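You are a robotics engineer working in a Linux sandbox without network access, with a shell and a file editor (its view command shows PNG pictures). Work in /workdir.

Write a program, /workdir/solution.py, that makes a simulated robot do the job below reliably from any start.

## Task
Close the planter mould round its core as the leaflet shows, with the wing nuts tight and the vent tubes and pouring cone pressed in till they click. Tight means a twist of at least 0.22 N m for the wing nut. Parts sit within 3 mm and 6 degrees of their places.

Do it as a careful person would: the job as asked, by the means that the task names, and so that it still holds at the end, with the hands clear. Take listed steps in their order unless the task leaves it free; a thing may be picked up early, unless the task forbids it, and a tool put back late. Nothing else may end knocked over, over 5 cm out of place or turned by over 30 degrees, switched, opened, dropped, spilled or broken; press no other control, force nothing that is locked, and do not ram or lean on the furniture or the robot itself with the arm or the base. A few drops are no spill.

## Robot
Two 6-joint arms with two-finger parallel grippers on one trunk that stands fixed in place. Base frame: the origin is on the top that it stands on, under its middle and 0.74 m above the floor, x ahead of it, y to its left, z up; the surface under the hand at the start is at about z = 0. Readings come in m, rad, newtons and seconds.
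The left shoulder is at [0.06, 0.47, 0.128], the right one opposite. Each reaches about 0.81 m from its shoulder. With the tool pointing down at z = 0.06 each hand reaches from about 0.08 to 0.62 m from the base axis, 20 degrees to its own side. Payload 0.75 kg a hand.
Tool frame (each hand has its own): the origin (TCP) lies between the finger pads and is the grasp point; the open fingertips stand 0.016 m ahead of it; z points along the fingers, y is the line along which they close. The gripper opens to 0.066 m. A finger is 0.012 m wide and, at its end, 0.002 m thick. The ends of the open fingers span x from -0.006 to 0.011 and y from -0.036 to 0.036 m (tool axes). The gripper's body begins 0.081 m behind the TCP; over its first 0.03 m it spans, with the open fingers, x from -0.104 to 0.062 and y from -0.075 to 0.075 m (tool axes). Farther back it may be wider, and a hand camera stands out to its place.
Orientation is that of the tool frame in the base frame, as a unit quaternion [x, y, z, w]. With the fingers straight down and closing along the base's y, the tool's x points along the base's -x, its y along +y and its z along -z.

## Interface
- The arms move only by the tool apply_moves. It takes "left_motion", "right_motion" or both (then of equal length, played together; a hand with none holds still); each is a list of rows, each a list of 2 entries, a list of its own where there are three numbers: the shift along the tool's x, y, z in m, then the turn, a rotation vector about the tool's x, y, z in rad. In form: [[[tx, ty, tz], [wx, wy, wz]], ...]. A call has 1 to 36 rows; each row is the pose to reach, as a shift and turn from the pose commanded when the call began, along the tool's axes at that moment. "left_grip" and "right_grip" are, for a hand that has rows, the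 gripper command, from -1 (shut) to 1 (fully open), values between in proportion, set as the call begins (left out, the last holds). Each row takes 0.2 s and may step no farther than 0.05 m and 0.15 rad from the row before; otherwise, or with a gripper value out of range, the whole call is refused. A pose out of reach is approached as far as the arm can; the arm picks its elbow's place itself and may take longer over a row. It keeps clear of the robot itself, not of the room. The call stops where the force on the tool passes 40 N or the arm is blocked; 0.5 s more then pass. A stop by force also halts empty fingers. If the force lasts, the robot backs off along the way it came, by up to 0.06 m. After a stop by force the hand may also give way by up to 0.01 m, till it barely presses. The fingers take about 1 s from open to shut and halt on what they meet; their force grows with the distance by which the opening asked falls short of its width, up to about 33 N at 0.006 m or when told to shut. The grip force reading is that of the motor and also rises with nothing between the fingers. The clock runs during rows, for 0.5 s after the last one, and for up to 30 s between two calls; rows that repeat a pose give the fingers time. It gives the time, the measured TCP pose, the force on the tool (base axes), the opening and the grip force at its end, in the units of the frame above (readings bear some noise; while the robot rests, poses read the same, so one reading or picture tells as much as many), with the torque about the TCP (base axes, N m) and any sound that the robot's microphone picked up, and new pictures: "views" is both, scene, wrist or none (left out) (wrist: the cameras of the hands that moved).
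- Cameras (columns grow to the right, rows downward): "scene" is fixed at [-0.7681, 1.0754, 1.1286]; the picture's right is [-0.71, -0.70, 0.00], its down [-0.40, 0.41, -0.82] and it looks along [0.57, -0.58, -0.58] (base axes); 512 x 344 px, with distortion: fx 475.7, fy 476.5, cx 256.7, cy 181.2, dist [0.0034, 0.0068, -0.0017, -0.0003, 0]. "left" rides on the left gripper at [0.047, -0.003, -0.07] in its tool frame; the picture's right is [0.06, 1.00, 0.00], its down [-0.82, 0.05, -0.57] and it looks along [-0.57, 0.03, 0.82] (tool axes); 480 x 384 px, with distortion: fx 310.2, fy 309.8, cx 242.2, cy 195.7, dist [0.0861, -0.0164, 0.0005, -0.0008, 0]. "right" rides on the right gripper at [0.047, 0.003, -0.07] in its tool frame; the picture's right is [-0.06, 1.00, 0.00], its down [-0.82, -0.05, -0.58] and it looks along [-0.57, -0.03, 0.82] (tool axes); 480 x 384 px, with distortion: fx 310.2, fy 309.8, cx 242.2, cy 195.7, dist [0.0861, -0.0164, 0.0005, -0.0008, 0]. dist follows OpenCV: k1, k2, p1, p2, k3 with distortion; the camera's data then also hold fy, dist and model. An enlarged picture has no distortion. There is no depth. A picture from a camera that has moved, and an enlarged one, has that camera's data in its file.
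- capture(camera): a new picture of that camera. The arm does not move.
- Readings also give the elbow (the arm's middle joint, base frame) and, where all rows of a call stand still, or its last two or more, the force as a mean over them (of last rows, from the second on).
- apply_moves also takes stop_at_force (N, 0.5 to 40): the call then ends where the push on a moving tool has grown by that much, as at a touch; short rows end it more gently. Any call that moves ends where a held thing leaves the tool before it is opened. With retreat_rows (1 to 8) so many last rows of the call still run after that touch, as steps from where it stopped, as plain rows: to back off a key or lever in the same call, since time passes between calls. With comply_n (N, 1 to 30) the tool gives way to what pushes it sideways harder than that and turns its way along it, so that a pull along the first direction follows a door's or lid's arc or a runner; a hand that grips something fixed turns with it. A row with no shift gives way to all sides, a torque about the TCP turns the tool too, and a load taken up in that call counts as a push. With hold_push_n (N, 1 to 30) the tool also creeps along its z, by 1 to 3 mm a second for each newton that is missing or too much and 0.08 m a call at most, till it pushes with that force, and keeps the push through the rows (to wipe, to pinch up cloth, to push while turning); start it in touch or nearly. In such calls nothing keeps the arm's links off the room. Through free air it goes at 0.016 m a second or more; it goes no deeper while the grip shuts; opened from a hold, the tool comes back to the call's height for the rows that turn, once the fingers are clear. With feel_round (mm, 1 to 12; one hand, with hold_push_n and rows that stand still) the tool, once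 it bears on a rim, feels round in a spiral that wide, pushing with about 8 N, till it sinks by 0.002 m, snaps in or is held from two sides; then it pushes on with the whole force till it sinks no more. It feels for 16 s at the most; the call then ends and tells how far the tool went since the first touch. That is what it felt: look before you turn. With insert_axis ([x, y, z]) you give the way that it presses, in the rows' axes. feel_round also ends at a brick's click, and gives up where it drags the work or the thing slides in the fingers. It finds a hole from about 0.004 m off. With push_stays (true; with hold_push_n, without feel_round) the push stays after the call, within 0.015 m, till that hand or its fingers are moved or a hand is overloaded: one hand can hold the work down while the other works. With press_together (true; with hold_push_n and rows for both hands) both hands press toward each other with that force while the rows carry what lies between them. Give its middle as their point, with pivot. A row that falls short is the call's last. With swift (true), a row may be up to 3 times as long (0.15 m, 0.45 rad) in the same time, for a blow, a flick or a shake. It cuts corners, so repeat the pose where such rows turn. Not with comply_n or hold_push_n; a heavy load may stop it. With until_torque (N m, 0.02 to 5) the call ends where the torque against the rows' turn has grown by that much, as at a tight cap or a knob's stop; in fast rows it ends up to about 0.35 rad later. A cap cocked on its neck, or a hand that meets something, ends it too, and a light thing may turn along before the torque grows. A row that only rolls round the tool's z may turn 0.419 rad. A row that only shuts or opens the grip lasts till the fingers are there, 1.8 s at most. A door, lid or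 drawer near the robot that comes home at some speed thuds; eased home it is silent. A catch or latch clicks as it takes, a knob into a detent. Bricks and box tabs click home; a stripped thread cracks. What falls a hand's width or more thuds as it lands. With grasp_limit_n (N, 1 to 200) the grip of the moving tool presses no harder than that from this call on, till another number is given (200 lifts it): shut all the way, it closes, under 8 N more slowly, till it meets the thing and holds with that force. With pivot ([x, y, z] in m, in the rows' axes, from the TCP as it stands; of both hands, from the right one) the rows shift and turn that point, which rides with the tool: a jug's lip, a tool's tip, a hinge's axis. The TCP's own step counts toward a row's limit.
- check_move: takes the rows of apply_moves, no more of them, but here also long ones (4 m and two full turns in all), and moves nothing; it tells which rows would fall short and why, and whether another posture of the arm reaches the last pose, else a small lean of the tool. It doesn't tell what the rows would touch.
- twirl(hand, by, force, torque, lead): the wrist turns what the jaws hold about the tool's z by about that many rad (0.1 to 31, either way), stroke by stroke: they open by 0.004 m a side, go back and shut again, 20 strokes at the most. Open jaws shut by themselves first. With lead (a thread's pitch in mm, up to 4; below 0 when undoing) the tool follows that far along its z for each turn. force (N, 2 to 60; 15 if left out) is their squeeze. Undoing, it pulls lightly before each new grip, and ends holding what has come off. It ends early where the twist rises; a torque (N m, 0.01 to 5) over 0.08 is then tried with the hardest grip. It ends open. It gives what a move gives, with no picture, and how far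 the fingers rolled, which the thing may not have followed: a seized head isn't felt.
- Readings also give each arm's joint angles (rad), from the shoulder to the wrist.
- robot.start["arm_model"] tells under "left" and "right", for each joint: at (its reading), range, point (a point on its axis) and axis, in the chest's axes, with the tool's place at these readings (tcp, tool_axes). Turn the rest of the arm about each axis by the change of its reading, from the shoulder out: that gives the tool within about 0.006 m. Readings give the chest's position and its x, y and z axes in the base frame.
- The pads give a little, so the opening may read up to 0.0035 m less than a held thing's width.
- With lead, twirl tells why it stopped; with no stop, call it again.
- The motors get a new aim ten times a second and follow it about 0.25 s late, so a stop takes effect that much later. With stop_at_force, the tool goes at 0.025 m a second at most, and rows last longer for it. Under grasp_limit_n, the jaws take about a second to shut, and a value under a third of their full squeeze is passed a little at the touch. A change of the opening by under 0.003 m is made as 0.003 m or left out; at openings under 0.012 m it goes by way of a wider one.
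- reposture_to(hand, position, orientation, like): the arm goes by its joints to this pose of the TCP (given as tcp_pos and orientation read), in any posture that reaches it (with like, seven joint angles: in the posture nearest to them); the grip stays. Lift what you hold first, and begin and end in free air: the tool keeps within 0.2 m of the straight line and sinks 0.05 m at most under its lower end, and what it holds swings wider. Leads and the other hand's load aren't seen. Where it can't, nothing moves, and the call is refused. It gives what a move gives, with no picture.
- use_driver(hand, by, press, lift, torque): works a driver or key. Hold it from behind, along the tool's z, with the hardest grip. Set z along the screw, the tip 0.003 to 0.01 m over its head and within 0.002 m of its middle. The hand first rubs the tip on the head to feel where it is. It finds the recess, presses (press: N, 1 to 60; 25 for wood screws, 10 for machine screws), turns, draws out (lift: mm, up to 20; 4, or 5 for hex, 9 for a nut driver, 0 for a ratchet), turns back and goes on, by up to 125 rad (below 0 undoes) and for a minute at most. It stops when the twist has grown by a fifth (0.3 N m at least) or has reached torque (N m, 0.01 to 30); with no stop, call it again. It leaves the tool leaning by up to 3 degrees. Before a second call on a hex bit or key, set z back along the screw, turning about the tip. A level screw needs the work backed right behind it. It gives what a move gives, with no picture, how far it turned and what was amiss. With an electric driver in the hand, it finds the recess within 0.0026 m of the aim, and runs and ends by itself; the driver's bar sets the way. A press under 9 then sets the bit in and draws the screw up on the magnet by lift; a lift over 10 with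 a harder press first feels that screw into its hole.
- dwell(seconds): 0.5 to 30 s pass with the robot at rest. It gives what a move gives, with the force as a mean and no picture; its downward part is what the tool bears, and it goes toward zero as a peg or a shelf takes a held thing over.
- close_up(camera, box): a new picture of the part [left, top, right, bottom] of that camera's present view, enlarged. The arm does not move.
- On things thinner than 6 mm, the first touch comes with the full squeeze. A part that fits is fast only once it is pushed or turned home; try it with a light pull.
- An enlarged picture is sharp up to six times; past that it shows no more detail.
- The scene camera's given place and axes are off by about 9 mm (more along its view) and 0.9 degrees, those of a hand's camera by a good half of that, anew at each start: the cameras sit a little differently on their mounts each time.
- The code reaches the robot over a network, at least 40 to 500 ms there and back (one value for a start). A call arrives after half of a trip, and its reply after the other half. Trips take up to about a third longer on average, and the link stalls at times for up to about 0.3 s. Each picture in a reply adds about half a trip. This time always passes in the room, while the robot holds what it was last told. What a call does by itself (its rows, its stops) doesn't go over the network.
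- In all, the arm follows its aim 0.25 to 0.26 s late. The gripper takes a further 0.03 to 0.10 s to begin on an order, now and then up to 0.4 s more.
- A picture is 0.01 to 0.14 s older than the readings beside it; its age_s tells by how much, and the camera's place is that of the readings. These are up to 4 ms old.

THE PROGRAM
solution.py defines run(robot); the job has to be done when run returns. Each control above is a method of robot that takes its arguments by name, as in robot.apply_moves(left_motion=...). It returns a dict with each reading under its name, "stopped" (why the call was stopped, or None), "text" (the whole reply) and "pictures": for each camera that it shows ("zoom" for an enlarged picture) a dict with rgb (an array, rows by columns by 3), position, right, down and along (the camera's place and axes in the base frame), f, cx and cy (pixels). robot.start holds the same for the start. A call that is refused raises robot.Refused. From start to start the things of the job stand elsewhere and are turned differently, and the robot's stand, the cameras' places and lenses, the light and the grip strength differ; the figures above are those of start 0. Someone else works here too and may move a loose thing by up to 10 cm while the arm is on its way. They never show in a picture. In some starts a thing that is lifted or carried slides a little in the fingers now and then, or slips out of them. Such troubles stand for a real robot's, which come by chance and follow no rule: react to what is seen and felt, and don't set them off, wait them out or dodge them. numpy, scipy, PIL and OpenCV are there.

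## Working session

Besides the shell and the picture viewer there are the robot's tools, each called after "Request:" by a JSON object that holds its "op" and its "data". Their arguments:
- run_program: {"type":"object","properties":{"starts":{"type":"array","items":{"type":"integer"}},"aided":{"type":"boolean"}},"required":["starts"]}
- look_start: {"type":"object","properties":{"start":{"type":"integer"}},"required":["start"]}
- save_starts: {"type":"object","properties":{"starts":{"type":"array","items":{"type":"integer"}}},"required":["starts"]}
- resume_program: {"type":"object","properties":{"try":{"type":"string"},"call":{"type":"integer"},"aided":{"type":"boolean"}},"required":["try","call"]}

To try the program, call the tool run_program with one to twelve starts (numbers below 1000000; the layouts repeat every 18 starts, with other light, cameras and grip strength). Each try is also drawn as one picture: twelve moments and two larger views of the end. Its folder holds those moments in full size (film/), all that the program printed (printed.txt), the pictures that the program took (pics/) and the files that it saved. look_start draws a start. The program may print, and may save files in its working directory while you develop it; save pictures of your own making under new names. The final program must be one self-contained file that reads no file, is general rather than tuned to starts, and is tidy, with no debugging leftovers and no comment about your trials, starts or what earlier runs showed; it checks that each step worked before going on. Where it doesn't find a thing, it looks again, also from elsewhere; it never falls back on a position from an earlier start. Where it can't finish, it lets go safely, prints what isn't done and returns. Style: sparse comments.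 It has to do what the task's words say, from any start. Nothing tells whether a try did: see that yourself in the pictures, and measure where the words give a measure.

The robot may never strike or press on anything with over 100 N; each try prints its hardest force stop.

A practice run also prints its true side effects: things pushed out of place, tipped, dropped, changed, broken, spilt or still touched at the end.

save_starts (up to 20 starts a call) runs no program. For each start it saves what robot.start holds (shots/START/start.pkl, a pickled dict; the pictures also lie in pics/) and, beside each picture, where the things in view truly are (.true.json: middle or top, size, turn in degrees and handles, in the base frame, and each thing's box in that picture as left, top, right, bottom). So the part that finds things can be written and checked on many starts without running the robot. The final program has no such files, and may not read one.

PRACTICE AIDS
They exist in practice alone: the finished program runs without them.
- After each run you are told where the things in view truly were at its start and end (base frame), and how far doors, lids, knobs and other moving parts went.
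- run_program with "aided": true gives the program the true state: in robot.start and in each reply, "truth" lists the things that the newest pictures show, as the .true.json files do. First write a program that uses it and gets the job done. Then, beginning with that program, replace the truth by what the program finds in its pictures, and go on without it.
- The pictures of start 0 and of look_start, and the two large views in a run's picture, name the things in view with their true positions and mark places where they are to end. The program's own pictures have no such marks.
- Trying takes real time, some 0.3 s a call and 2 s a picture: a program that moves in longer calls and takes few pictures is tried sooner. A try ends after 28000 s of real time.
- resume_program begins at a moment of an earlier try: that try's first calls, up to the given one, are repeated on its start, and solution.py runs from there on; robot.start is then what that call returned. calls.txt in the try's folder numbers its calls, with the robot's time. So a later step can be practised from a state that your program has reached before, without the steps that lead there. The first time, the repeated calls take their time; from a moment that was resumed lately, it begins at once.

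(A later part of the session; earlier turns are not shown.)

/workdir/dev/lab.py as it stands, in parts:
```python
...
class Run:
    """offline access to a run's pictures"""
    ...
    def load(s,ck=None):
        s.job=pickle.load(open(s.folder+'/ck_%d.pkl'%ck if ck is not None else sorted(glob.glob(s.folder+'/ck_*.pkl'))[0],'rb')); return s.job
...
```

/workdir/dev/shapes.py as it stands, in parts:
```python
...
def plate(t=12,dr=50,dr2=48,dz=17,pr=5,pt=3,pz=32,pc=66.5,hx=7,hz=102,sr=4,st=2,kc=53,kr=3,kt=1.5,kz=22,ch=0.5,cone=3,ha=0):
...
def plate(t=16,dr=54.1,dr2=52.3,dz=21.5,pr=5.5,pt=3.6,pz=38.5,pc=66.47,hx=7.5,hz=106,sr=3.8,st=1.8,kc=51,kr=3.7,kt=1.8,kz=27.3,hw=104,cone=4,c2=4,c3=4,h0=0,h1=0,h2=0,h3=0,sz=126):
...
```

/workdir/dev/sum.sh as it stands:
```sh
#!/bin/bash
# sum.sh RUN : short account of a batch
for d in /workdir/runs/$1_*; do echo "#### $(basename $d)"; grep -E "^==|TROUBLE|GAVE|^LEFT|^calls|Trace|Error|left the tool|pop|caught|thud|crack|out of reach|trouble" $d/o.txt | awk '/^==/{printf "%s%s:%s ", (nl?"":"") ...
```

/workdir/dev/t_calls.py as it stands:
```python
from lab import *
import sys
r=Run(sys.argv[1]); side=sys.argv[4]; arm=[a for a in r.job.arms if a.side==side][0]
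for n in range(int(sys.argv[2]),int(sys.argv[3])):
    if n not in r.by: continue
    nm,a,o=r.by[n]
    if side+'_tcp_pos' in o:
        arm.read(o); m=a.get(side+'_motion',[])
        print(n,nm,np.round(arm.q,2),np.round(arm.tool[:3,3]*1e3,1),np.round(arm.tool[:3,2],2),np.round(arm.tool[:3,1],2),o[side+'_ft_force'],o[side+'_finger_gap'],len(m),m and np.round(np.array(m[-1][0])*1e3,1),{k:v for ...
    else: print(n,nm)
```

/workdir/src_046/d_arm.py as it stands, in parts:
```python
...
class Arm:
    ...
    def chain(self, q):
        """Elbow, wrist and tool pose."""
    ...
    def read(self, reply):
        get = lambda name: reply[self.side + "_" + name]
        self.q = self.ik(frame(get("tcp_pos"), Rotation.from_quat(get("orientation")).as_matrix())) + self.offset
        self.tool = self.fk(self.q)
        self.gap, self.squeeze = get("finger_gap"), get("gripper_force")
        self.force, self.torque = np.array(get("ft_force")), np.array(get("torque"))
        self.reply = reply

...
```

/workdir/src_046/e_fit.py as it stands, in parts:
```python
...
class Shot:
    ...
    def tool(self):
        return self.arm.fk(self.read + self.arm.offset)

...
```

```bash
cd /workdir; bash dev/sum.sh 046
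```

```text
#### 046_start55
0:124 
   [75 apply_moves] stopped in row 5 (left hand): the held thing left the tool; the commanded pose is now the 
  TROUBLE a core went missing
0:157 1:224 2:272 3:317 4:371 5:415 6:452 7:517 8:562 9:643 10:683 11:844 
  TROUBLE a wing nut went missing
11:854 12:1077 13:1233 14:1419 15:1500 16:1543 17:1635 18:1755 
LEFT []
calls 886 sim 1813 wall 2516 in calls 2376 cpu 87
#### 046_start56
0:128 1:187 2:237 3:287 4:336 5:434 6:482 7:522 8:604 9:666 10:708 11:860 12:1027 13:1207 14:1384 15:1473 16:1570 17:1667 18:1780 
LEFT []
calls 904 sim 1883 wall 2551 in calls 2442 cpu 71
#### 046_start57
0:139 1:196 2:242 3:300 4:340 5:403 6:440 7:487 8:540 9:607 10:653 11:811 12:1054 
  TROUBLE a wing nut went missing
12:1068 13:1269 14:1476 15:1556 16:1636 
  TROUBLE the vent tube did not go in
16:1815 17:1886 18:1991 
LEFT []
calls 906 sim 2049 wall 2758 in calls 2645 cpu 79
#### 046_start58
0:140 1:194 2:232 3:269 4:313 5:351 6:421 7:474 8:512 9:548 10:584 11:737 12:905 13:1070 14:1266 15:1339 16:1448 17:1560 18:1715 
LEFT []
calls 842 sim 1831 wall 2539 in calls 2417 cpu 69
#### 046_start59
0:126 1:170 2:200 3:232 4:265 5:296 6:338 7:371 8:422 9:489 10:520 11:691 
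   [444 apply_moves] stopped in row 13 (left hand): the held thing left the tool; the commanded pose is now th
12:875 13:1062 14:1260 15:1391 16:1508 17:1578 18:1670 
LEFT []
calls 835 sim 1712 wall 2341 in calls 2222 cpu 73
#### 046_start61
0:128 1:169 2:201 3:239 4:276 5:311 6:351 7:384 8:426 9:473 10:519 
   [319 apply_moves] stopped in row 6 (right hand): the held thing left the tool; the commanded pose is now th
  TROUBLE a wing nut went missing
10:532 11:694 12:851 13:1018 14:1201 15:1249 16:1330 17:1440 18:1551 
LEFT []
calls 842 sim 1646 wall 2310 in calls 2182 cpu 77
#### 046_start62
0:130 1:177 2:218 3:253 4:291 5:344 6:412 7:469 8:499 9:565 10:604 11:757 12:925 13:1074 14:1256 15:1354 16:1445 
   [763 apply_moves] stopped in row 2 (left hand): the held thing left the tool; the commanded pose is now the
17:1567 18:1668 
LEFT []
calls 879 sim 1748 wall 2430 in calls 2302 cpu 75
#### 046_start63
0:172 1:212 2:256 3:288 4:323 5:363 6:408 7:443 8:519 9:560 10:604 11:778 12:957 13:1122 14:1300 15:1451 16:1598 17:1710 
  TROUBLE a vent tube went missing
17:1722 
   [845 apply_moves]  right hand out of reach, approached as far as the arm can: row 5 (row 5: the arm would m
18:1886 
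LEFT []
calls 895 sim 1963 wall 2812 in calls 2694 cpu 77
#### 046_start65
0:131 1:166 2:208 3:242 4:273 5:346 6:428 7:473 8:515 9:586 10:626 11:776 12:1047 13:1235 
   [611 apply_moves]  right hand out of reach, approached as far as the arm can: row 2 (row 2: the arm would m
  TROUBLE the fingers did not get round a wing nut
13:1256 
   [618 apply_moves]  right hand out of reach, approached as far as the arm can: row 3 (row 3: the arm would m
  TROUBLE the fingers did not get round a wing nut
13:1269 
   [623 apply_moves]  right hand out of reach, approached as far as the arm can: row 2 (row 2: the arm would m
   [624 apply_moves]  right hand out of reach, approached as far as the arm can: row 3 (row 3: the arm would m
   [625 apply_moves]  right hand out of reach, approached as far as the arm can: row 1 (row 1: the arm would m
   [626 apply_moves]  right hand out of reach, approached as far as the arm can: row 1 (row 1: the arm would m
  TROUBLE the fingers did not get round a wing nut
13:1276 14:1457 15:1524 16:1608 17:1699 18:1804 
LEFT []
calls 903 sim 1850 wall 2512 in calls 2382 cpu 86
#### 046_start68
0:128 1:162 2:225 3:262 4:299 5:338 6:373 7:427 8:468 9:529 10:566 
  TROUBLE the fingers did not close on a wing nut
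10:583 11:731 
  TROUBLE a wing nut went missing
11:739 12:915 13:1073 14:1252 15:1320 16:1379 17:1434 18:1529 
LEFT []
calls 768 sim 1573 wall 2210 in calls 2095 cpu 68
#### 046_start69
0:159 1:213 2:267 3:320 4:389 5:485 6:548 7:606 8:662 9:743 10:785 
   [407 apply_moves] stopped in row 13 (left hand): the held thing left the tool; the commanded pose is now th
11:968 12:1151 
   [479 apply_moves]  right hand out of reach, approached as far as the arm can: row 3 (row 3: the arm would m
   [480 apply_moves]  right hand out of reach, approached as far as the arm can: row 1 (row 1: the arm would m
   [481 apply_moves]  right hand out of reach, approached as far as the arm can: row 3 (row 3: the arm would m
   [482 apply_moves]  right hand out of reach, approached as far as the arm can: row 1 (row 1: the arm would m
  TROUBLE the fingers did not get round a wing nut
12:1177 13:1386 14:1641 
   [660 apply_moves]  right hand out of reach, approached as far as the arm can: row 3 (row 3: the arm would m
   [661 apply_moves]  right hand out of reach, approached as far as the arm can: row 3 (row 3: the arm would m
   [662 apply_moves]  right hand out of reach, approached as far as the arm can: row 3 (row 3: the arm would m
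   [663 apply_moves]  right hand out of reach, approached as far as the arm can: row 1 (row 1: the arm would m
15:1730 16:1846 17:1945 18:2054 
LEFT []
calls 852 sim 2114 wall 2621 in calls 2492 cpu 83
#### 046_start70
0:135 1:176 2:217 3:246 4:285 5:326 6:360 7:426 8:475 9:519 10:554 11:698 12:851 13:1043 14:1216 
  TROUBLE the fingers did not close on a vent tube
14:1256 
  TROUBLE a vent tube went missing
14:1278 15:1372 16:1445 17:1532 18:1623 
LEFT []
calls 817 sim 1715 wall 2292 in calls 2176 cpu 74
```

```bash
cd /workdir/dev; cat t_seat.py; timeout 300 python t_seat.py 046 | tail -40; for d in ../runs/046_*; do echo $d $(grep -c "heard.*snap" $d/o.txt) $(grep -c -E "pop|crack|thud" $d/o.txt); done; grep -h "out of reach" ../runs/046_*/o.txt | cut -c1-260
```

```text
import glob,re,sys,numpy as np
out={}
for d in sorted(sum((glob.glob('/workdir/runs/%s_*'%a) for a in sys.argv[1:]),[])):
    try: L=open(d+'/o.txt').read().split('\n')
    except: continue
    kind=None; last=None
    for l in L+['== step 0 end call']:
        if l.startswith('== step'):
            if last is not None and kind: out.setdefault(kind,[]).append((last,d[-11:]))
            kind=l.split(' call')[0].split(' ',3)[3]; last=None
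        m=re.match(r'  examine \S+ \[([^\]]*)\]',l)
        if m: last=[float(x) for x in m.group(1).split()]
for k,v in out.items():
    A=np.array([a for a,_ in v]); print(k,len(A),'mean',A.mean(0).round(1),'sd',A.std(0).round(1))
    if k=='clip': print('  yaw',np.sort(abs(A[:,5]))[::-1][:25])
    print('  tilt',np.sort(np.hypot(A[:,3],A[:,4]))[::-1][:12].round(1),'\n  xy',np.sort(np.hypot(A[:,0],A[:,1]))[::-1][:12].round(1),'\n  z',np.sort(A[:,2])[::-1][:12])
core 12 mean [ 0.2 -0.  -0.3 -0.   0.1  0. ] sd [0.2 0.4 0.4 0.2 0.2 0.5]
  tilt [0.6 0.3 0.3 0.3 0.3 0.3 0.3 0.2 0.2 0.1 0.1 0. ] 
  xy [0.7 0.6 0.6 0.6 0.5 0.4 0.4 0.4 0.4 0.2 0.2 0.1] 
  z [ 0.5  0.2  0.  -0.1 -0.1 -0.2 -0.2 -0.3 -0.6 -0.7 -0.7 -0.9]
quarter 48 mean [ 0.2  0.  -0.   0.1  0.3 -0.1] sd [0.4 0.3 0.8 0.3 0.2 0.4]
  tilt [0.9 0.8 0.8 0.7 0.7 0.6 0.6 0.6 0.6 0.6 0.6 0.5] 
  xy [1.2 0.8 0.8 0.8 0.7 0.7 0.7 0.7 0.7 0.6 0.6 0.6] 
  z [1.5 1.3 1.3 1.3 1.2 1.1 0.9 0.8 0.8 0.7 0.7 0.7]
clip 48 mean [ 0.2  0.  -0.7  0.  -0.2  0.2] sd [0.5 0.5 0.6 0.3 0.3 0.9]
  yaw [2.8 2.1 2.  1.9 1.4 1.4 1.3 1.2 1.  1.  1.  1.  1.  0.9 0.8 0.7 0.7 0.7
 0.7 0.6 0.6 0.6 0.6 0.5 0.5]
  tilt [0.9 0.9 0.6 0.6 0.6 0.6 0.6 0.5 0.5 0.5 0.5 0.5] 
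  xy [1.6 1.6 1.6 1.4 1.3 1.2 1.  1.  1.  0.9 0.9 0.8] 
  z [ 0.5  0.5  0.4  0.4  0.2  0.1  0.1  0.  -0.1 -0.1 -0.2 -0.2]
lid 12 mean [ 0.   0.2 -0.  -0.   0.  -0. ] sd [0.6 0.8 0.3 0.1 0.2 0.3]
  tilt [0.4 0.4 0.3 0.3 0.2 0.2 0.2 0.1 0.1 0.1 0.1 0.1] 
  xy [1.5 1.3 1.3 1.3 1.1 1.  0.9 0.9 0.8 0.4 0.3 0.3] 
  z [ 0.4  0.3  0.2  0.1  0.   0.   0.  -0.1 -0.1 -0.2 -0.5 -0.6]
wing nut 48 mean [ 0.2 -0.   0.9 -0.6 -0.4  9.5] sd [ 0.7  0.6  0.6  1.1  1.5 89.7]
  tilt [8.  6.4 2.3 2.1 2.  1.9 1.8 1.8 1.7 1.6 1.6 1.6] 
  xy [2.1 1.4 1.4 1.3 1.3 1.2 1.2 1.1 1.1 1.1 1.1 1. ] 
  z [2.2 1.8 1.7 1.7 1.6 1.6 1.6 1.5 1.5 1.4 1.4 1.4]
vent tube 48 mean [ 0.1  0.1  1.7 -0.1  0.  -0. ] sd [0.3 0.4 0.6 0.3 0.2 0.5]
  tilt [1.  1.  0.9 0.7 0.7 0.4 0.4 0.4 0.4 0.4 0.4 0.4] 
  xy [0.9 0.8 0.7 0.7 0.7 0.7 0.7 0.7 0.7 0.6 0.6 0.6] 
  z [2.7 2.7 2.7 2.6 2.5 2.4 2.4 2.3 2.3 2.3 2.2 2.1]
pouring cone 12 mean [ 0.   0.1  0.9 -0.  -0.  -0.1] sd [0.1 0.1 0.2 0.2 0.2 0.3]
  tilt [0.6 0.4 0.3 0.3 0.2 0.2 0.1 0.1 0.1 0.1 0.1 0. ] 
  xy [0.3 0.2 0.2 0.1 0.1 0.1 0.1 0.1 0.  0.  0.  0. ] 
  z [1.2 1.1 1.  1.  0.9 0.9 0.9 0.9 0.9 0.8 0.7 0.6]
../runs/046_start55 5 0
../runs/046_start56 5 0
../runs/046_start57 5 0
../runs/046_start58 5 0
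../runs/046_start59 5 0
../runs/046_start61 5 0
../runs/046_start62 5 0
../runs/046_start63 5 0
../runs/046_start65 5 0
../runs/046_start68 5 0
../runs/046_start69 5 0
../runs/046_start70 5 0
   [845 apply_moves]  right hand out of reach, approached as far as the arm can: row 5 (row 5: the arm would meet the robot's body; short by 0.011 m and 0.0 rad)
   [611 apply_moves]  right hand out of reach, approached as far as the arm can: row 2 (row 2: the arm would meet the robot's body; short by 0.008 m and 0.0 rad)
   [618 apply_moves]  right hand out of reach, approached as far as the arm can: row 3 (row 3: the arm would meet the robot's body; short by 0.015 m and 0.0 rad)
   [623 apply_moves]  right hand out of reach, approached as far as the arm can: row 2 (row 2: the arm would meet the robot's body; short by 0.005 m and 0.0 rad)
   [624 apply_moves]  right hand out of reach, approached as far as the arm can: row 3 (row 3: the arm would meet the robot's body; short by 0.022 m and 0.017 rad)
   [625 apply_moves]  right hand out of reach, approached as far as the arm can: row 1 (row 1: the arm would meet the robot's body; short by 0.02 m and 0.017 rad)
   [626 apply_moves]  right hand out of reach, approached as far as the arm can: row 1 (row 1: the arm would meet the robot's body; short by 0.003 m and 0.017 rad)
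   [479 apply_moves]  right hand out of reach, approached as far as the arm can: row 3 (row 3: the arm would meet the robot's body; short by 0.01 m and 0.0 rad)
   [480 apply_moves]  right hand out of reach, approached as far as the arm can: row 1 (row 1: the arm would meet the robot's body; short by 0.013 m and 0.017 rad)
   [481 apply_moves]  right hand out of reach, approached as far as the arm can: row 3 (row 3: the arm would meet the robot's body; short by 0.014 m and 0.017 rad)
   [482 apply_moves]  right hand out of reach, approached as far as the arm can: row 1 (row 1: the arm would meet the robot's body; short by 0.003 m and 0.017 rad)
   [660 apply_moves]  right hand out of reach, approached as far as the arm can: row 3 (row 3: the arm would meet the robot's body; short by 0.006 m and 0.0 rad)
   [661 apply_moves]  right hand out of reach, approached as far as the arm can: row 3 (row 3: the arm would meet the robot's body; short by 0.005 m and 0.017 rad)
   [662 apply_moves]  right hand out of reach, approached as far as the arm can: row 3 (row 3: the arm would meet the robot's body; short by 0.006 m and 0.017 rad)
   [663 apply_moves]  right hand out of reach, approached as far as the arm can: row 1 (row 1: the arm would meet the robot's body; short by 0.004 m and 0.017 rad)
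```

View /workdir/runs/046_start57/film.png

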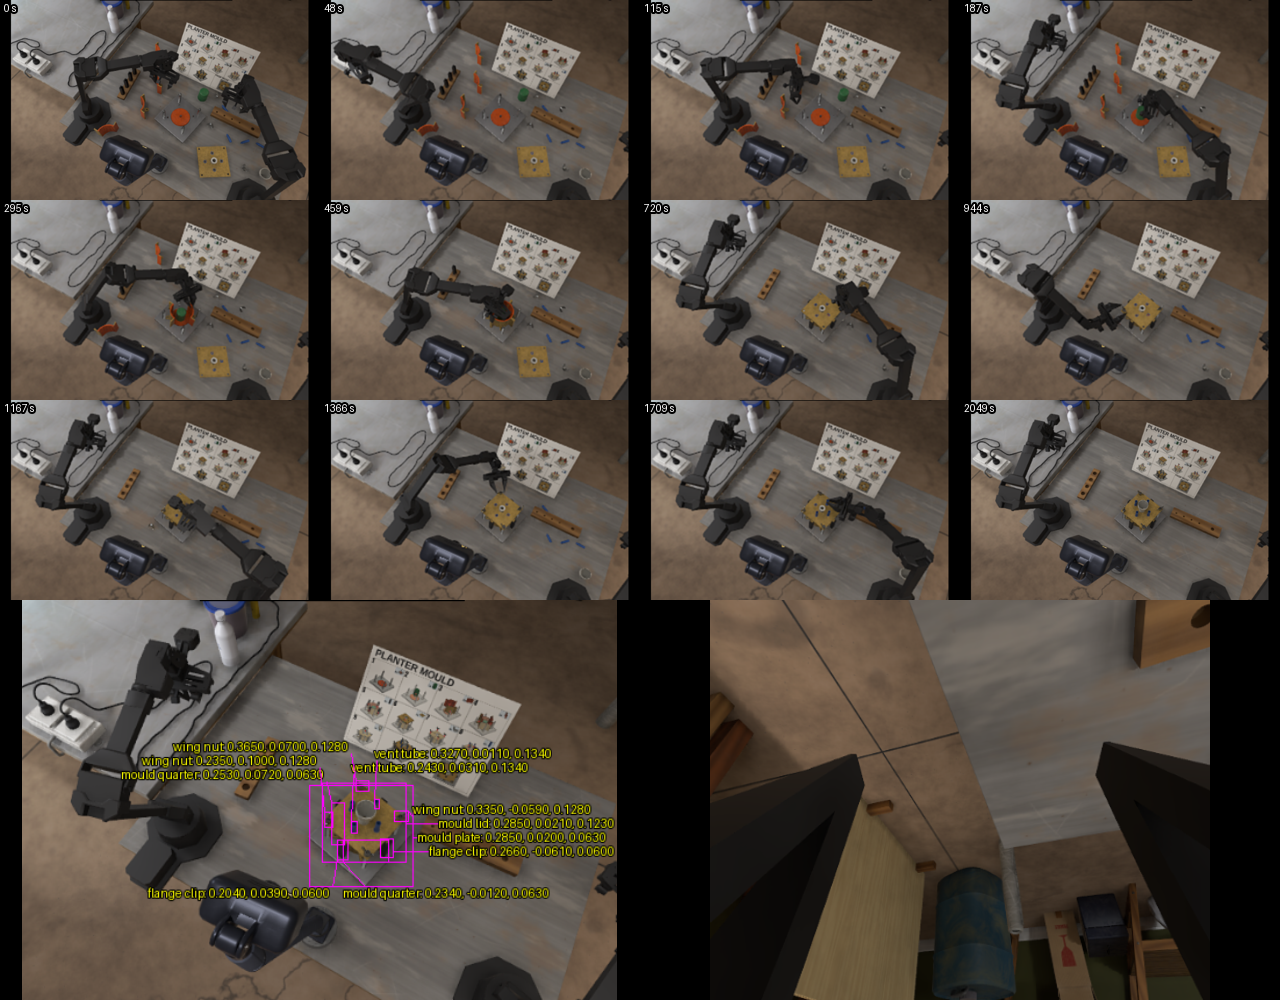

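```bash
cd /workdir/dev; cat > t_end.py <<'E'
import pickle,glob,sys,numpy as np
for d in sorted(sum((glob.glob('/workdir/runs/%s_*'%a) for a in sys.argv[1:]),[])):
    log=pickle.load(open(d+'/log.pkl','rb')); last={}; plate=None
    for n,nm,a,o in log:
        for t in o.get('truth',[]):
            if t['name']=='mould plate': plate=t
            if plate and t['name'] in('wing nut','vent tube','pouring cone') and t['centre'][2]>.12:
                v=np.subtract(t['centre'],plate['centre'])[:2]; r=np.hypot(*v); k=int(np.floor((np.degrees(np.arctan2(v[1],v[0]))-plate['yaw']+(45 if t['name']=='vent tube' else 0))/90))%4*(t['name']!='pouring cone')
                if abs(r-{'wing nut':.094,'vent tube':.043,'pouring cone':0}[t['name']])<.004: last[t['name'][:1],k]=(n,round(t['centre'][2]*1e3,1),t['tilt'])
    print(d[-7:],log[-1][0],' '.join('%s%d:%s/%s/%s'%(*k,*v) for k,v in sorted(last.items())))
E
python t_end.py 046; for a in "046_start65 608 612 right" "046_start65 617 619 right" "046_start69 478 483 right" "046_start69 659 664 right" "046_start63 843 847 right"; do python t_calls.py $a | cut -c1-170; done
```

```text
start55 886 v1:885/134.0/0 v3:885/134.0/0 w1:885/128.0/0 w2:885/128.0/0 w3:885/128.0/0
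start56 904 v0:903/134.0/0 v3:903/134.0/0 w0:903/128.0/0 w1:903/128.0/0 w2:903/128.0/0
start57 906 v0:905/134.0/0 v2:905/134.0/0 w1:905/128.0/0 w2:905/128.0/0 w3:905/128.0/0
start58 842 v2:841/134.0/0 v3:841/134.0/0 w0:841/128.0/0 w2:841/128.0/0 w3:841/128.0/0
start59 835 v0:833/134.0/0 v1:833/134.0/0 w0:833/128.0/0 w1:833/128.0/0 w3:833/128.0/0
start61 842 v0:841/134.0/0 v3:841/134.0/0 w0:841/128.0/0 w1:841/128.0/0 w2:841/128.0/0
start62 879 v0:878/134.0/0 v2:878/134.0/0 w0:878/128.0/0 w1:878/128.0/0 w2:878/128.0/0
start63 895 v1:893/134.0/0 v2:893/134.0/0 w1:893/128.0/0 w2:893/128.0/0 w3:893/128.0/0
start65 903 v2:902/134.0/0 v3:902/134.0/0 w0:902/128.0/0 w2:902/128.0/0 w3:902/128.0/0
start68 768 v0:767/134.0/0 v2:767/134.0/0 w0:767/128.0/0 w1:767/128.0/0 w3:767/128.0/0
start69 852 v1:851/134.0/0 v2:851/134.0/0 w0:851/128.0/0 w1:851/128.0/0 w3:851/128.0/0
start70 817 v0:816/134.0/0 v2:816/134.0/0 w0:816/128.0/0 w1:816/128.0/0 w3:816/128.0/0
608 apply_moves [ 0.58 -0.12  2.4   0.16  1.36 -2.9 ] [ 174.2 -358.1   65. ] [-0.48 -0.12 -0.87] [ 0.25 -0.97 -0.  ] [1.9, 0.2, 4.1] 0.0515 10 [-59.   38.5  78.3] {'right
609 close_up
610 apply_moves [ 0.58 -0.11  2.48  0.18  1.26 -2.88] [ 159.6 -362.5   43.3] [-0.48 -0.11 -0.87] [ 0.22 -0.97  0.  ] [1.9, -0.1, 3.5] 0.0515 3 [-1.4  1.1 26.8] {} 
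611 apply_moves [ 0.58 -0.1   2.5   0.19  1.24 -2.88] [ 156.9 -364.1   37.8] [-0.48 -0.11 -0.87] [ 0.22 -0.98  0.  ] [1.5, -1.0, 3.4] 0.0515 3 [ 0.2  0.1 27.8] {} 
617 apply_moves [ 0.56 -0.08  2.47  0.18  1.26  0.24] [ 166.5 -363.5   41.5] [-0.49 -0.11 -0.86] [-0.22  0.98  0.  ] [1.1, -0.4, 4.6] 0.0515 3 [-2.7 -1.  28.5] {} 
618 apply_moves [ 0.57 -0.06  2.5   0.18  1.21  0.24] [ 160.2 -364.8   29. ] [-0.49 -0.11 -0.87] [-0.22  0.98 -0.  ] [1.6, -0.3, 3.7] 0.0515 3 [-0.4  0.  28.5] {} 
478 close_up
479 apply_moves [ 0.69  0.05  2.53  0.53  1.34 -2.78] [  87.2 -318.9   43.4] [-0.77  0.01 -0.64] [-0.01 -1.   -0.  ] [2.4, -0.2, 3.3] 0.0525 3 [-0.9 -0.3 28.1] {} 
480 apply_moves [ 0.69  0.05  2.53  0.53  1.34 -2.78] [  87.  -318.9   43.4] [-0.77  0.01 -0.64] [-0.01 -1.   -0.  ] [2.3, -0.1, 4.4] 0.0525 1 [-1.1  0.4 13.5] {} 
481 apply_moves [ 0.69  0.05  2.53  0.54  1.34 -2.79] [  86.5 -318.6   42.4] [-0.77  0.01 -0.64] [-0.01 -1.   -0.  ] [4.2, -0.3, 2.9] 0.0525 3 [-0.9  0.4 13.4] {} 
482 apply_moves [ 0.69  0.05  2.53  0.54  1.34 -2.78] [  86.3 -318.7   42.3] [-0.77  0.01 -0.64] [-0.01 -1.   -0.  ] [1.2, 0.4, 3.3] 0.0525 4 [-1.9  1.  40.5] {} 
659 apply_moves [-0.63 -0.35  2.61  0.33  0.94 -1.87] [ 234.4 -533.    46.1] [ 0.13  0.23 -0.97] [-0.86  0.5   0.  ] [0.2, -0.8, 4.3] 0.0281 3 [-3.1  2.8 28.1] {} 
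660 apply_moves [-0.6  -0.28  2.66  0.37  0.81 -1.9 ] [ 237.4 -526.7   23.3] [ 0.14  0.23 -0.96] [-0.87  0.5  -0.  ] [-0.2, -1.2, 4.5] 0.0281 3 [-0.1  0.7 28.2] {} 
661 apply_moves [-0.59 -0.28  2.66  0.37  0.81 -1.9 ] [ 237.2 -526.5   22.4] [ 0.13  0.23 -0.96] [-0.86  0.5  -0.  ] [0.0, 0.5, 3.1] 0.0281 3 [0.7 0.  5.6] {} 
662 apply_moves [-0.6  -0.27  2.66  0.37  0.81 -1.9 ] [ 236.  -527.7   21. ] [ 0.13  0.23 -0.96] [-0.86  0.51  0.  ] [1.1, 2.3, 2.7] 0.0281 3 [ 0.5 -0.2  4.7] {} 
663 apply_moves [-0.6  -0.27  2.66  0.37  0.81 -1.9 ] [ 235.9 -527.7   20.9] [ 0.13  0.23 -0.96] [-0.86  0.51  0.01] [0.2, 2.0, 2.0] 0.0281 1 [-1.6 -0.6  3.8] {} 
843 close_up
844 apply_moves [ 1.6   0.42  1.55 -1.17  0.87 -1.5 ] [187.1  80.4 156.1] [ 0.69  0.49 -0.53] [ 0.58 -0.81  0.01] [0.5, -4.1, -1.3] 0.0266 2 [0. 0. 0.] {'right_grip': -0.
845 apply_moves [ 1.67  0.33  1.61 -1.13  0.95 -1.5 ] [156.5  58.2 179.5] [ 0.69  0.49 -0.53] [ 0.58 -0.82  0.  ] [-0.8, 11.4, -1.5] 0.0266 5 [  4.3  -0.6 -58.9] {} 
846 reposture_to [ 1.67  0.33  1.61 -1.13  0.95 -1.5 ] [156.3  58.5 179.6] [ 0.69  0.49 -0.53] [ 0.58 -0.82  0.  ] [-0.9, 2.0, -0.3] 0.0266 0 [] {} 
```

```bash
cd /workdir/runs; awk '/== step 16/{c++} c==1' 046_start57/o.txt | grep -v "mould" | cut -c1-150 | head -80
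```

```text
== step 16 vent tube call 731 t=1636
  plans [3.3 inf] [87, 14]
  take vent tube right [ 0.305 -0.264 0.006] -0.0 [-0. -0.97 -0.26] 0
  locate ['0.76/78', '0.76/78', '0.75/79', '0.41/88', '0.50/88', '0.59/91'] [ 0.8 -1.1 0.1 0.2 -0.4 0.8]
  at [ 1.3 0.7 0.5 -0.1 0. -0.2]
  gap 0.0114 33.0
  held 0.63/105 [ 0.2 0.1 -1. 0.1 0.9 0.6] 0.65/111 [ 0.7 0.1 -2.2 0.2 1.6 0.6]
  off [ 1.3 -0.9 -9. ] [-0.7 -0.8 -0.1]
  held 0.60/106 [ 0.2 0.1 -1.1 0.1 1. 0.5] 0.61/113 [ 0.7 0.1 -2.3 0.1 1.7 0.5]
  off [0.6 0.1 1.4] [-0. -0.2 0.1]
  height [0.1 1. 3.5] [-0.3 -0.7 4.8]
   [748 apply_moves]  the right tool went since the first touch: [-0.0002, -0.0034, -0.0019]
  height [ 0.6 -2. -5.6] [ 3.6 2.7 -0.6]
  gone 5.3
  held 0.62/104 [ 0.5 0.1 -1. 0. 1.5 0.3] 0.65/110 [ 1. 0.1 -2.2 0.1 2.1 0.4]
  off [ -0.9 -0.4 -10.1] [-2.1 0.5 -2.7]
  held 0.61/106 [ 0.5 0.1 -1.1 0. 1.4 0.3] 0.47/107 [ 1.4 0.1 0.3 -0.1 -5.7 0.4]
  off [0.1 0.7 0.1] [0.3 0.1 0.4]
  height [-2.1 1. 3.1] [-0.7 0.2 5.2]
   [757 apply_moves] stopped in row 2 (right hand): it sank and bears again, or is held from two sides; the commanded pose is now the measured one the
  height [-0.5 -0. -5.6] [ 1.5 2. -2.3]
  gone 5.3
  held 0.66/106 [ 1.4 0.1 -1.1 0. -1.5 0.1] 0.65/114 [ 2. 0.1 -2.4 0.1 -1.4 0. ]
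  off [-0.2 0.5 -9.2] [1.5 0.8 1.1]
  held 0.56/108 [ 1.3 0.1 -1. 0. -1.4 0.1] 0.59/115 [ 2. 0.1 -2.5 0. -1.5 0. ]
  off [ 0. -0.5 1.2] [-0.3 0.2 0.3]
  height [-0.9 -0.2 3.7] [-0.8 0.1 5.5]
   [765 apply_moves]  the right tool went since the first touch: [0.0134, -0.0164, -0.0008]
  height [ 12.7 -17.1 -4.1] [ 2. 1.1 -3. ]
  gone 4.0
  held 0.57/107 [ 1.4 0.1 -1.2 0. -1.6 0.2] 0.59/115 [ 2. 0.1 -2.4 0.2 -1.1 0.3]
  off [-12.8 17.3 -9.9] [-0.3 0.6 -1.5]
  held 0.60/107 [ 1.3 0.1 -1.1 0. -1.3 0.3] 0.52/122 [ 1.8 0.1 -2.1 0.1 -0.7 0.3]
  off [ 0.1 -0.7 0.9] [-0.3 0.1 -0.3]
  height [0. 0.8 3.9] [2.1 0.4 6.5]
   [772 apply_moves]  the right tool went since the first touch: [-0.0027, -0.0061, -0.0009]
  height [-2.8 -5.7 -4. ] [-1.2 -1.1 -1.6]
  gone 3.6
  held 0.59/108 [ 1.5 0.1 -1.1 0. -1.5 0.3] 0.64/109 [ 2. 0.1 -2.3 0.1 -1.3 0.2]
  off [ 2. 4.3 -9.4] [-1.4 0.5 1.9]
  held 0.55/107 [ 1.3 0.1 -0.8 0. -0.8 0.2] 0.55/114 [ 2. 0.1 -2.3 0.1 -1.4 0.2]
  off [ 1.1 -0.4 -0.1] [-0.7 0.1 -0.2]
  height [ 0.7 -0.6 3. ] [-0.4 -0.6 7.6]
   [789 apply_moves]  the right tool went since the first touch: [0.0073, -0.0125, 0.0]
  height [ 7.8 -13.2 -3.8] [ 2.2 1.1 -1.9]
  gone 3.6
  TROUBLE the vent tube did not go in
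    truth [('nt tube', [0.334, -0.002, 0.152], 1)]
  held 0.74/137 [ 1.6 0.1 -1.4 0. -2.1 0.1] 0.77/140 [ 2. 0.1 -2.2 0. -1.8 0.1]
```

```bash
cd /workdir/dev; cat > t_body.py <<'E'
from lab import *
ev=[];ok=[]
for f in sorted(glob.glob('/workdir/runs/04[0-46]_*')):
    try: r=Run(os.path.basename(f))
    except Exception as e: continue
    for arm in r.job.arms:
        arm.offset=np.zeros(6); s=arm.side
        for n,nm,a,o in r.log:
            if nm=='apply_moves' and s+'_motion' in a:
                arm.read(o); q=arm.q.copy()
                if "robot's body" in o['text'] or 'itself' in o['text']: ev.append((f[-7:],n,s,q,arm.tool.copy(),arm.gap,re.findall(r'row \d+: ([^;]*); short by ([\d.]+)',o['text'])[:1]))
                else: ok.append((s,q,arm.tool.copy(),arm.gap))
pickle.dump((ev,ok),open('/workdir/tmp/body.pkl','wb'))
print(len(ev),len(ok))
for f,n,s,q,T,g,t in ev:
    arm=[a for a in r.job.arms if a.side==s][0]; e,w,_=arm.chain(q)
    print(f,n,s[0],np.round(q,2),'tcp',np.round(T[:3,3]*1e3),'r %.0f'%(1e3*norm((T[:3,3]-arm.shoulder)[:2])),'wrist',np.round(w*1e3),'rw %.0f'%(1e3*norm((w-arm.shoulder)[:2])),g,t[0][1] if t else '')
E
timeout 500 python t_body.py
```

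```text
20 24587
start33 635 r [-0.6  -0.27  2.66  0.35  0.8  -1.9 ] tcp [ 236. -530.   21.] r 186 wrist [ 211. -573.  215.] rw 182 0.0276 0.003
start33 636 r [-0.6  -0.27  2.66  0.35  0.8  -1.9 ] tcp [ 236. -530.   21.] r 186 wrist [ 211. -573.  214.] rw 182 0.0276 0.006
start33 637 r [-0.6  -0.27  2.66  0.35  0.8  -1.9 ] tcp [ 236. -530.   21.] r 186 wrist [ 211. -573.  214.] rw 182 0.0276 0.005
start33 638 r [-0.6  -0.27  2.66  0.35  0.8  -1.9 ] tcp [ 236. -530.   21.] r 186 wrist [ 211. -573.  214.] rw 182 0.0276 0.005
start34 461 r [ 0.16 -0.1   2.56  0.37  1.1  -2.76] tcp [ 193. -383.   24.] r 159 wrist [ 276. -435.  199.] rw 218 0.0517 0.009
start63 845 r [ 1.7   0.34  1.59 -1.2   0.93 -1.38] tcp [140.  72. 191.] r 548 wrist [  3. -38. 287.] rw 436 0.0266 0.011
start65 611 r [ 0.58 -0.11  2.5   0.19  1.24 -2.87] tcp [ 155. -364.   39.] r 142 wrist [ 252. -343.  212.] rw 230 0.0515 0.008
start65 618 r [ 0.57 -0.06  2.5   0.19  1.21  0.26] tcp [ 158. -364.   31.] r 144 wrist [ 257. -343.  203.] rw 235 0.0515 0.015
start65 623 r [ 0.66 -0.37  2.56  0.12  1.2   0.4 ] tcp [ 161. -363.   64.] r 147 wrist [ 212. -352.  256.] rw 192 0.0515 0.005
start65 624 r [ 0.66 -0.37  2.56  0.12  1.2   0.42] tcp [ 160. -363.   63.] r 147 wrist [ 212. -352.  256.] rw 192 0.0515 0.022
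start65 625 r [ 0.66 -0.37  2.56  0.12  1.2   0.42] tcp [ 160. -363.   63.] r 147 wrist [ 212. -352.  256.] rw 192 0.0515 0.02
start65 626 r [ 0.66 -0.37  2.56  0.12  1.2   0.42] tcp [ 160. -363.   63.] r 146 wrist [ 212. -352.  256.] rw 192 0.0515 0.003
start69 479 r [ 0.7   0.05  2.53  0.52  1.33 -2.77] tcp [  88. -320.   41.] r 153 wrist [ 240. -319.  171.] rw 235 0.0525 0.01
start69 480 r [ 0.7   0.05  2.53  0.52  1.33 -2.77] tcp [  88. -320.   41.] r 153 wrist [ 240. -319.  171.] rw 235 0.0525 0.013
start69 481 r [ 0.7   0.06  2.53  0.53  1.33 -2.77] tcp [  87. -320.   40.] r 153 wrist [ 239. -319.  170.] rw 235 0.0525 0.014
start69 482 r [ 0.7   0.06  2.53  0.52  1.33 -2.77] tcp [  87. -320.   40.] r 153 wrist [ 239. -319.  170.] rw 235 0.0525 0.003
start69 660 r [-0.59 -0.28  2.66  0.36  0.8  -1.89] tcp [ 238. -528.   22.] r 187 wrist [ 212. -571.  216.] rw 183 0.0281 0.006
start69 661 r [-0.59 -0.27  2.66  0.36  0.8  -1.89] tcp [ 238. -528.   22.] r 187 wrist [ 212. -571.  215.] rw 182 0.0281 0.005
start69 662 r [-0.59 -0.27  2.66  0.36  0.8  -1.89] tcp [ 237. -529.   20.] r 186 wrist [ 211. -573.  213.] rw 183 0.0281 0.006
start69 663 r [-0.6  -0.26  2.66  0.36  0.8  -1.89] tcp [ 237. -529.   20.] r 186 wrist [ 212. -573.  213.] rw 183 0.0281 0.004
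```

```bash
cd /workdir; ls; wc -l src/*.py; cat dev/build.py; cat dev/full.py; cat dev/sum.sh
```

```text
ck
dev
pics
runs
shots
solution.py
src
src_044
src_046
src_old
start0
tmp
   200 src/a_geom.py
   174 src/b_vision.py
   226 src/c_parts.py
   233 src/d_arm.py
   106 src/e_fit.py
   191 src/f_plan.py
   159 src/g_find.py
   182 src/h_hands.py
   149 src/i_start.py
   301 src/j_carry.py
   377 src/k_build.py
  2298 total
"""concatenates src/*.py into solution.py, without the dev notes"""
import glob, re, ast, sys
HEAD='''"""Closes the planter mould: core, quarters, clips, lid, wing nuts, vent tubes and pouring cone, in that order.

The wrist cameras find the parts by fitting their shapes to the pictures. Each part is seen in the fingers together
with its place before it goes in, and is looked at again after it has been let go.
"""
'''
parts=[open(f).read().strip('\n') for f in sorted(glob.glob('/workdir/src/[a-y]_*.py'))]
text=HEAD+'\n\n\n'.join(parts)+'\n'
tree=ast.parse(text); lines=text.split('\n'); drop=set()
def is_note(n): return isinstance(n,ast.Expr) and isinstance(n.value,ast.Call) and isinstance(n.value.func,ast.Attribute) and n.value.func.attr=='note'
for n in ast.walk(tree):
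    if isinstance(n,ast.FunctionDef) and n.name=='note': drop|=set(range(n.lineno-2,n.end_lineno))
    for field in ('body','orelse'):
        b=getattr(n,field,None)
        if isinstance(b,list) and b:
            if all(is_note(x) for x in b): print('WARNING only notes in block at',b[0].lineno,lines[b[0].lineno-1])
            for x in b:
                if is_note(x): drop|=set(range(x.lineno-1,x.end_lineno))
text='\n'.join(l for k,l in enumerate(lines) if k not in drop)
compile(text,'solution.py','exec')
assert 'note' not in text and not re.search(r'\bU\(',text)
out=sys.argv[1] if len(sys.argv)>1 else '/workdir/solution.py'
open(out,'w').write(text)
print(out,len(text.split('\n')),'lines; longest',max(map(len,text.split('\n'))))
import sys; sys.path.insert(0,'/workdir/dev')
from lab import *
@guarded
def run(robot,box):
    job=Job(Rob(robot)); box.append(job)
    try:
        job.get_ready(); job.build()
    except Trouble as t: say('GAVE UP',t)
    job.finish(); say('LEFT',[(k.name,job.undone(k)) for k in SEATS if job.undone(k)])
#!/bin/bash
# sum.sh RUN : short account of a batch
for d in /workdir/runs/$1_*; do echo "#### $(basename $d)"; grep -E "^==|TROUBLE|GAVE|^LEFT|^calls|Trace|Error|left the tool|pop|caught|thud|crack|out of reach|trouble" $d/o.txt | awk '/^==/{printf "%s%s:%s ", (nl?"":""), $3, substr($NF,3); nl=1; next} {if(nl)print ""; nl=0; print substr($0,1,110)}' | uniq -c | sed 's/^ *1 //'; done
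```

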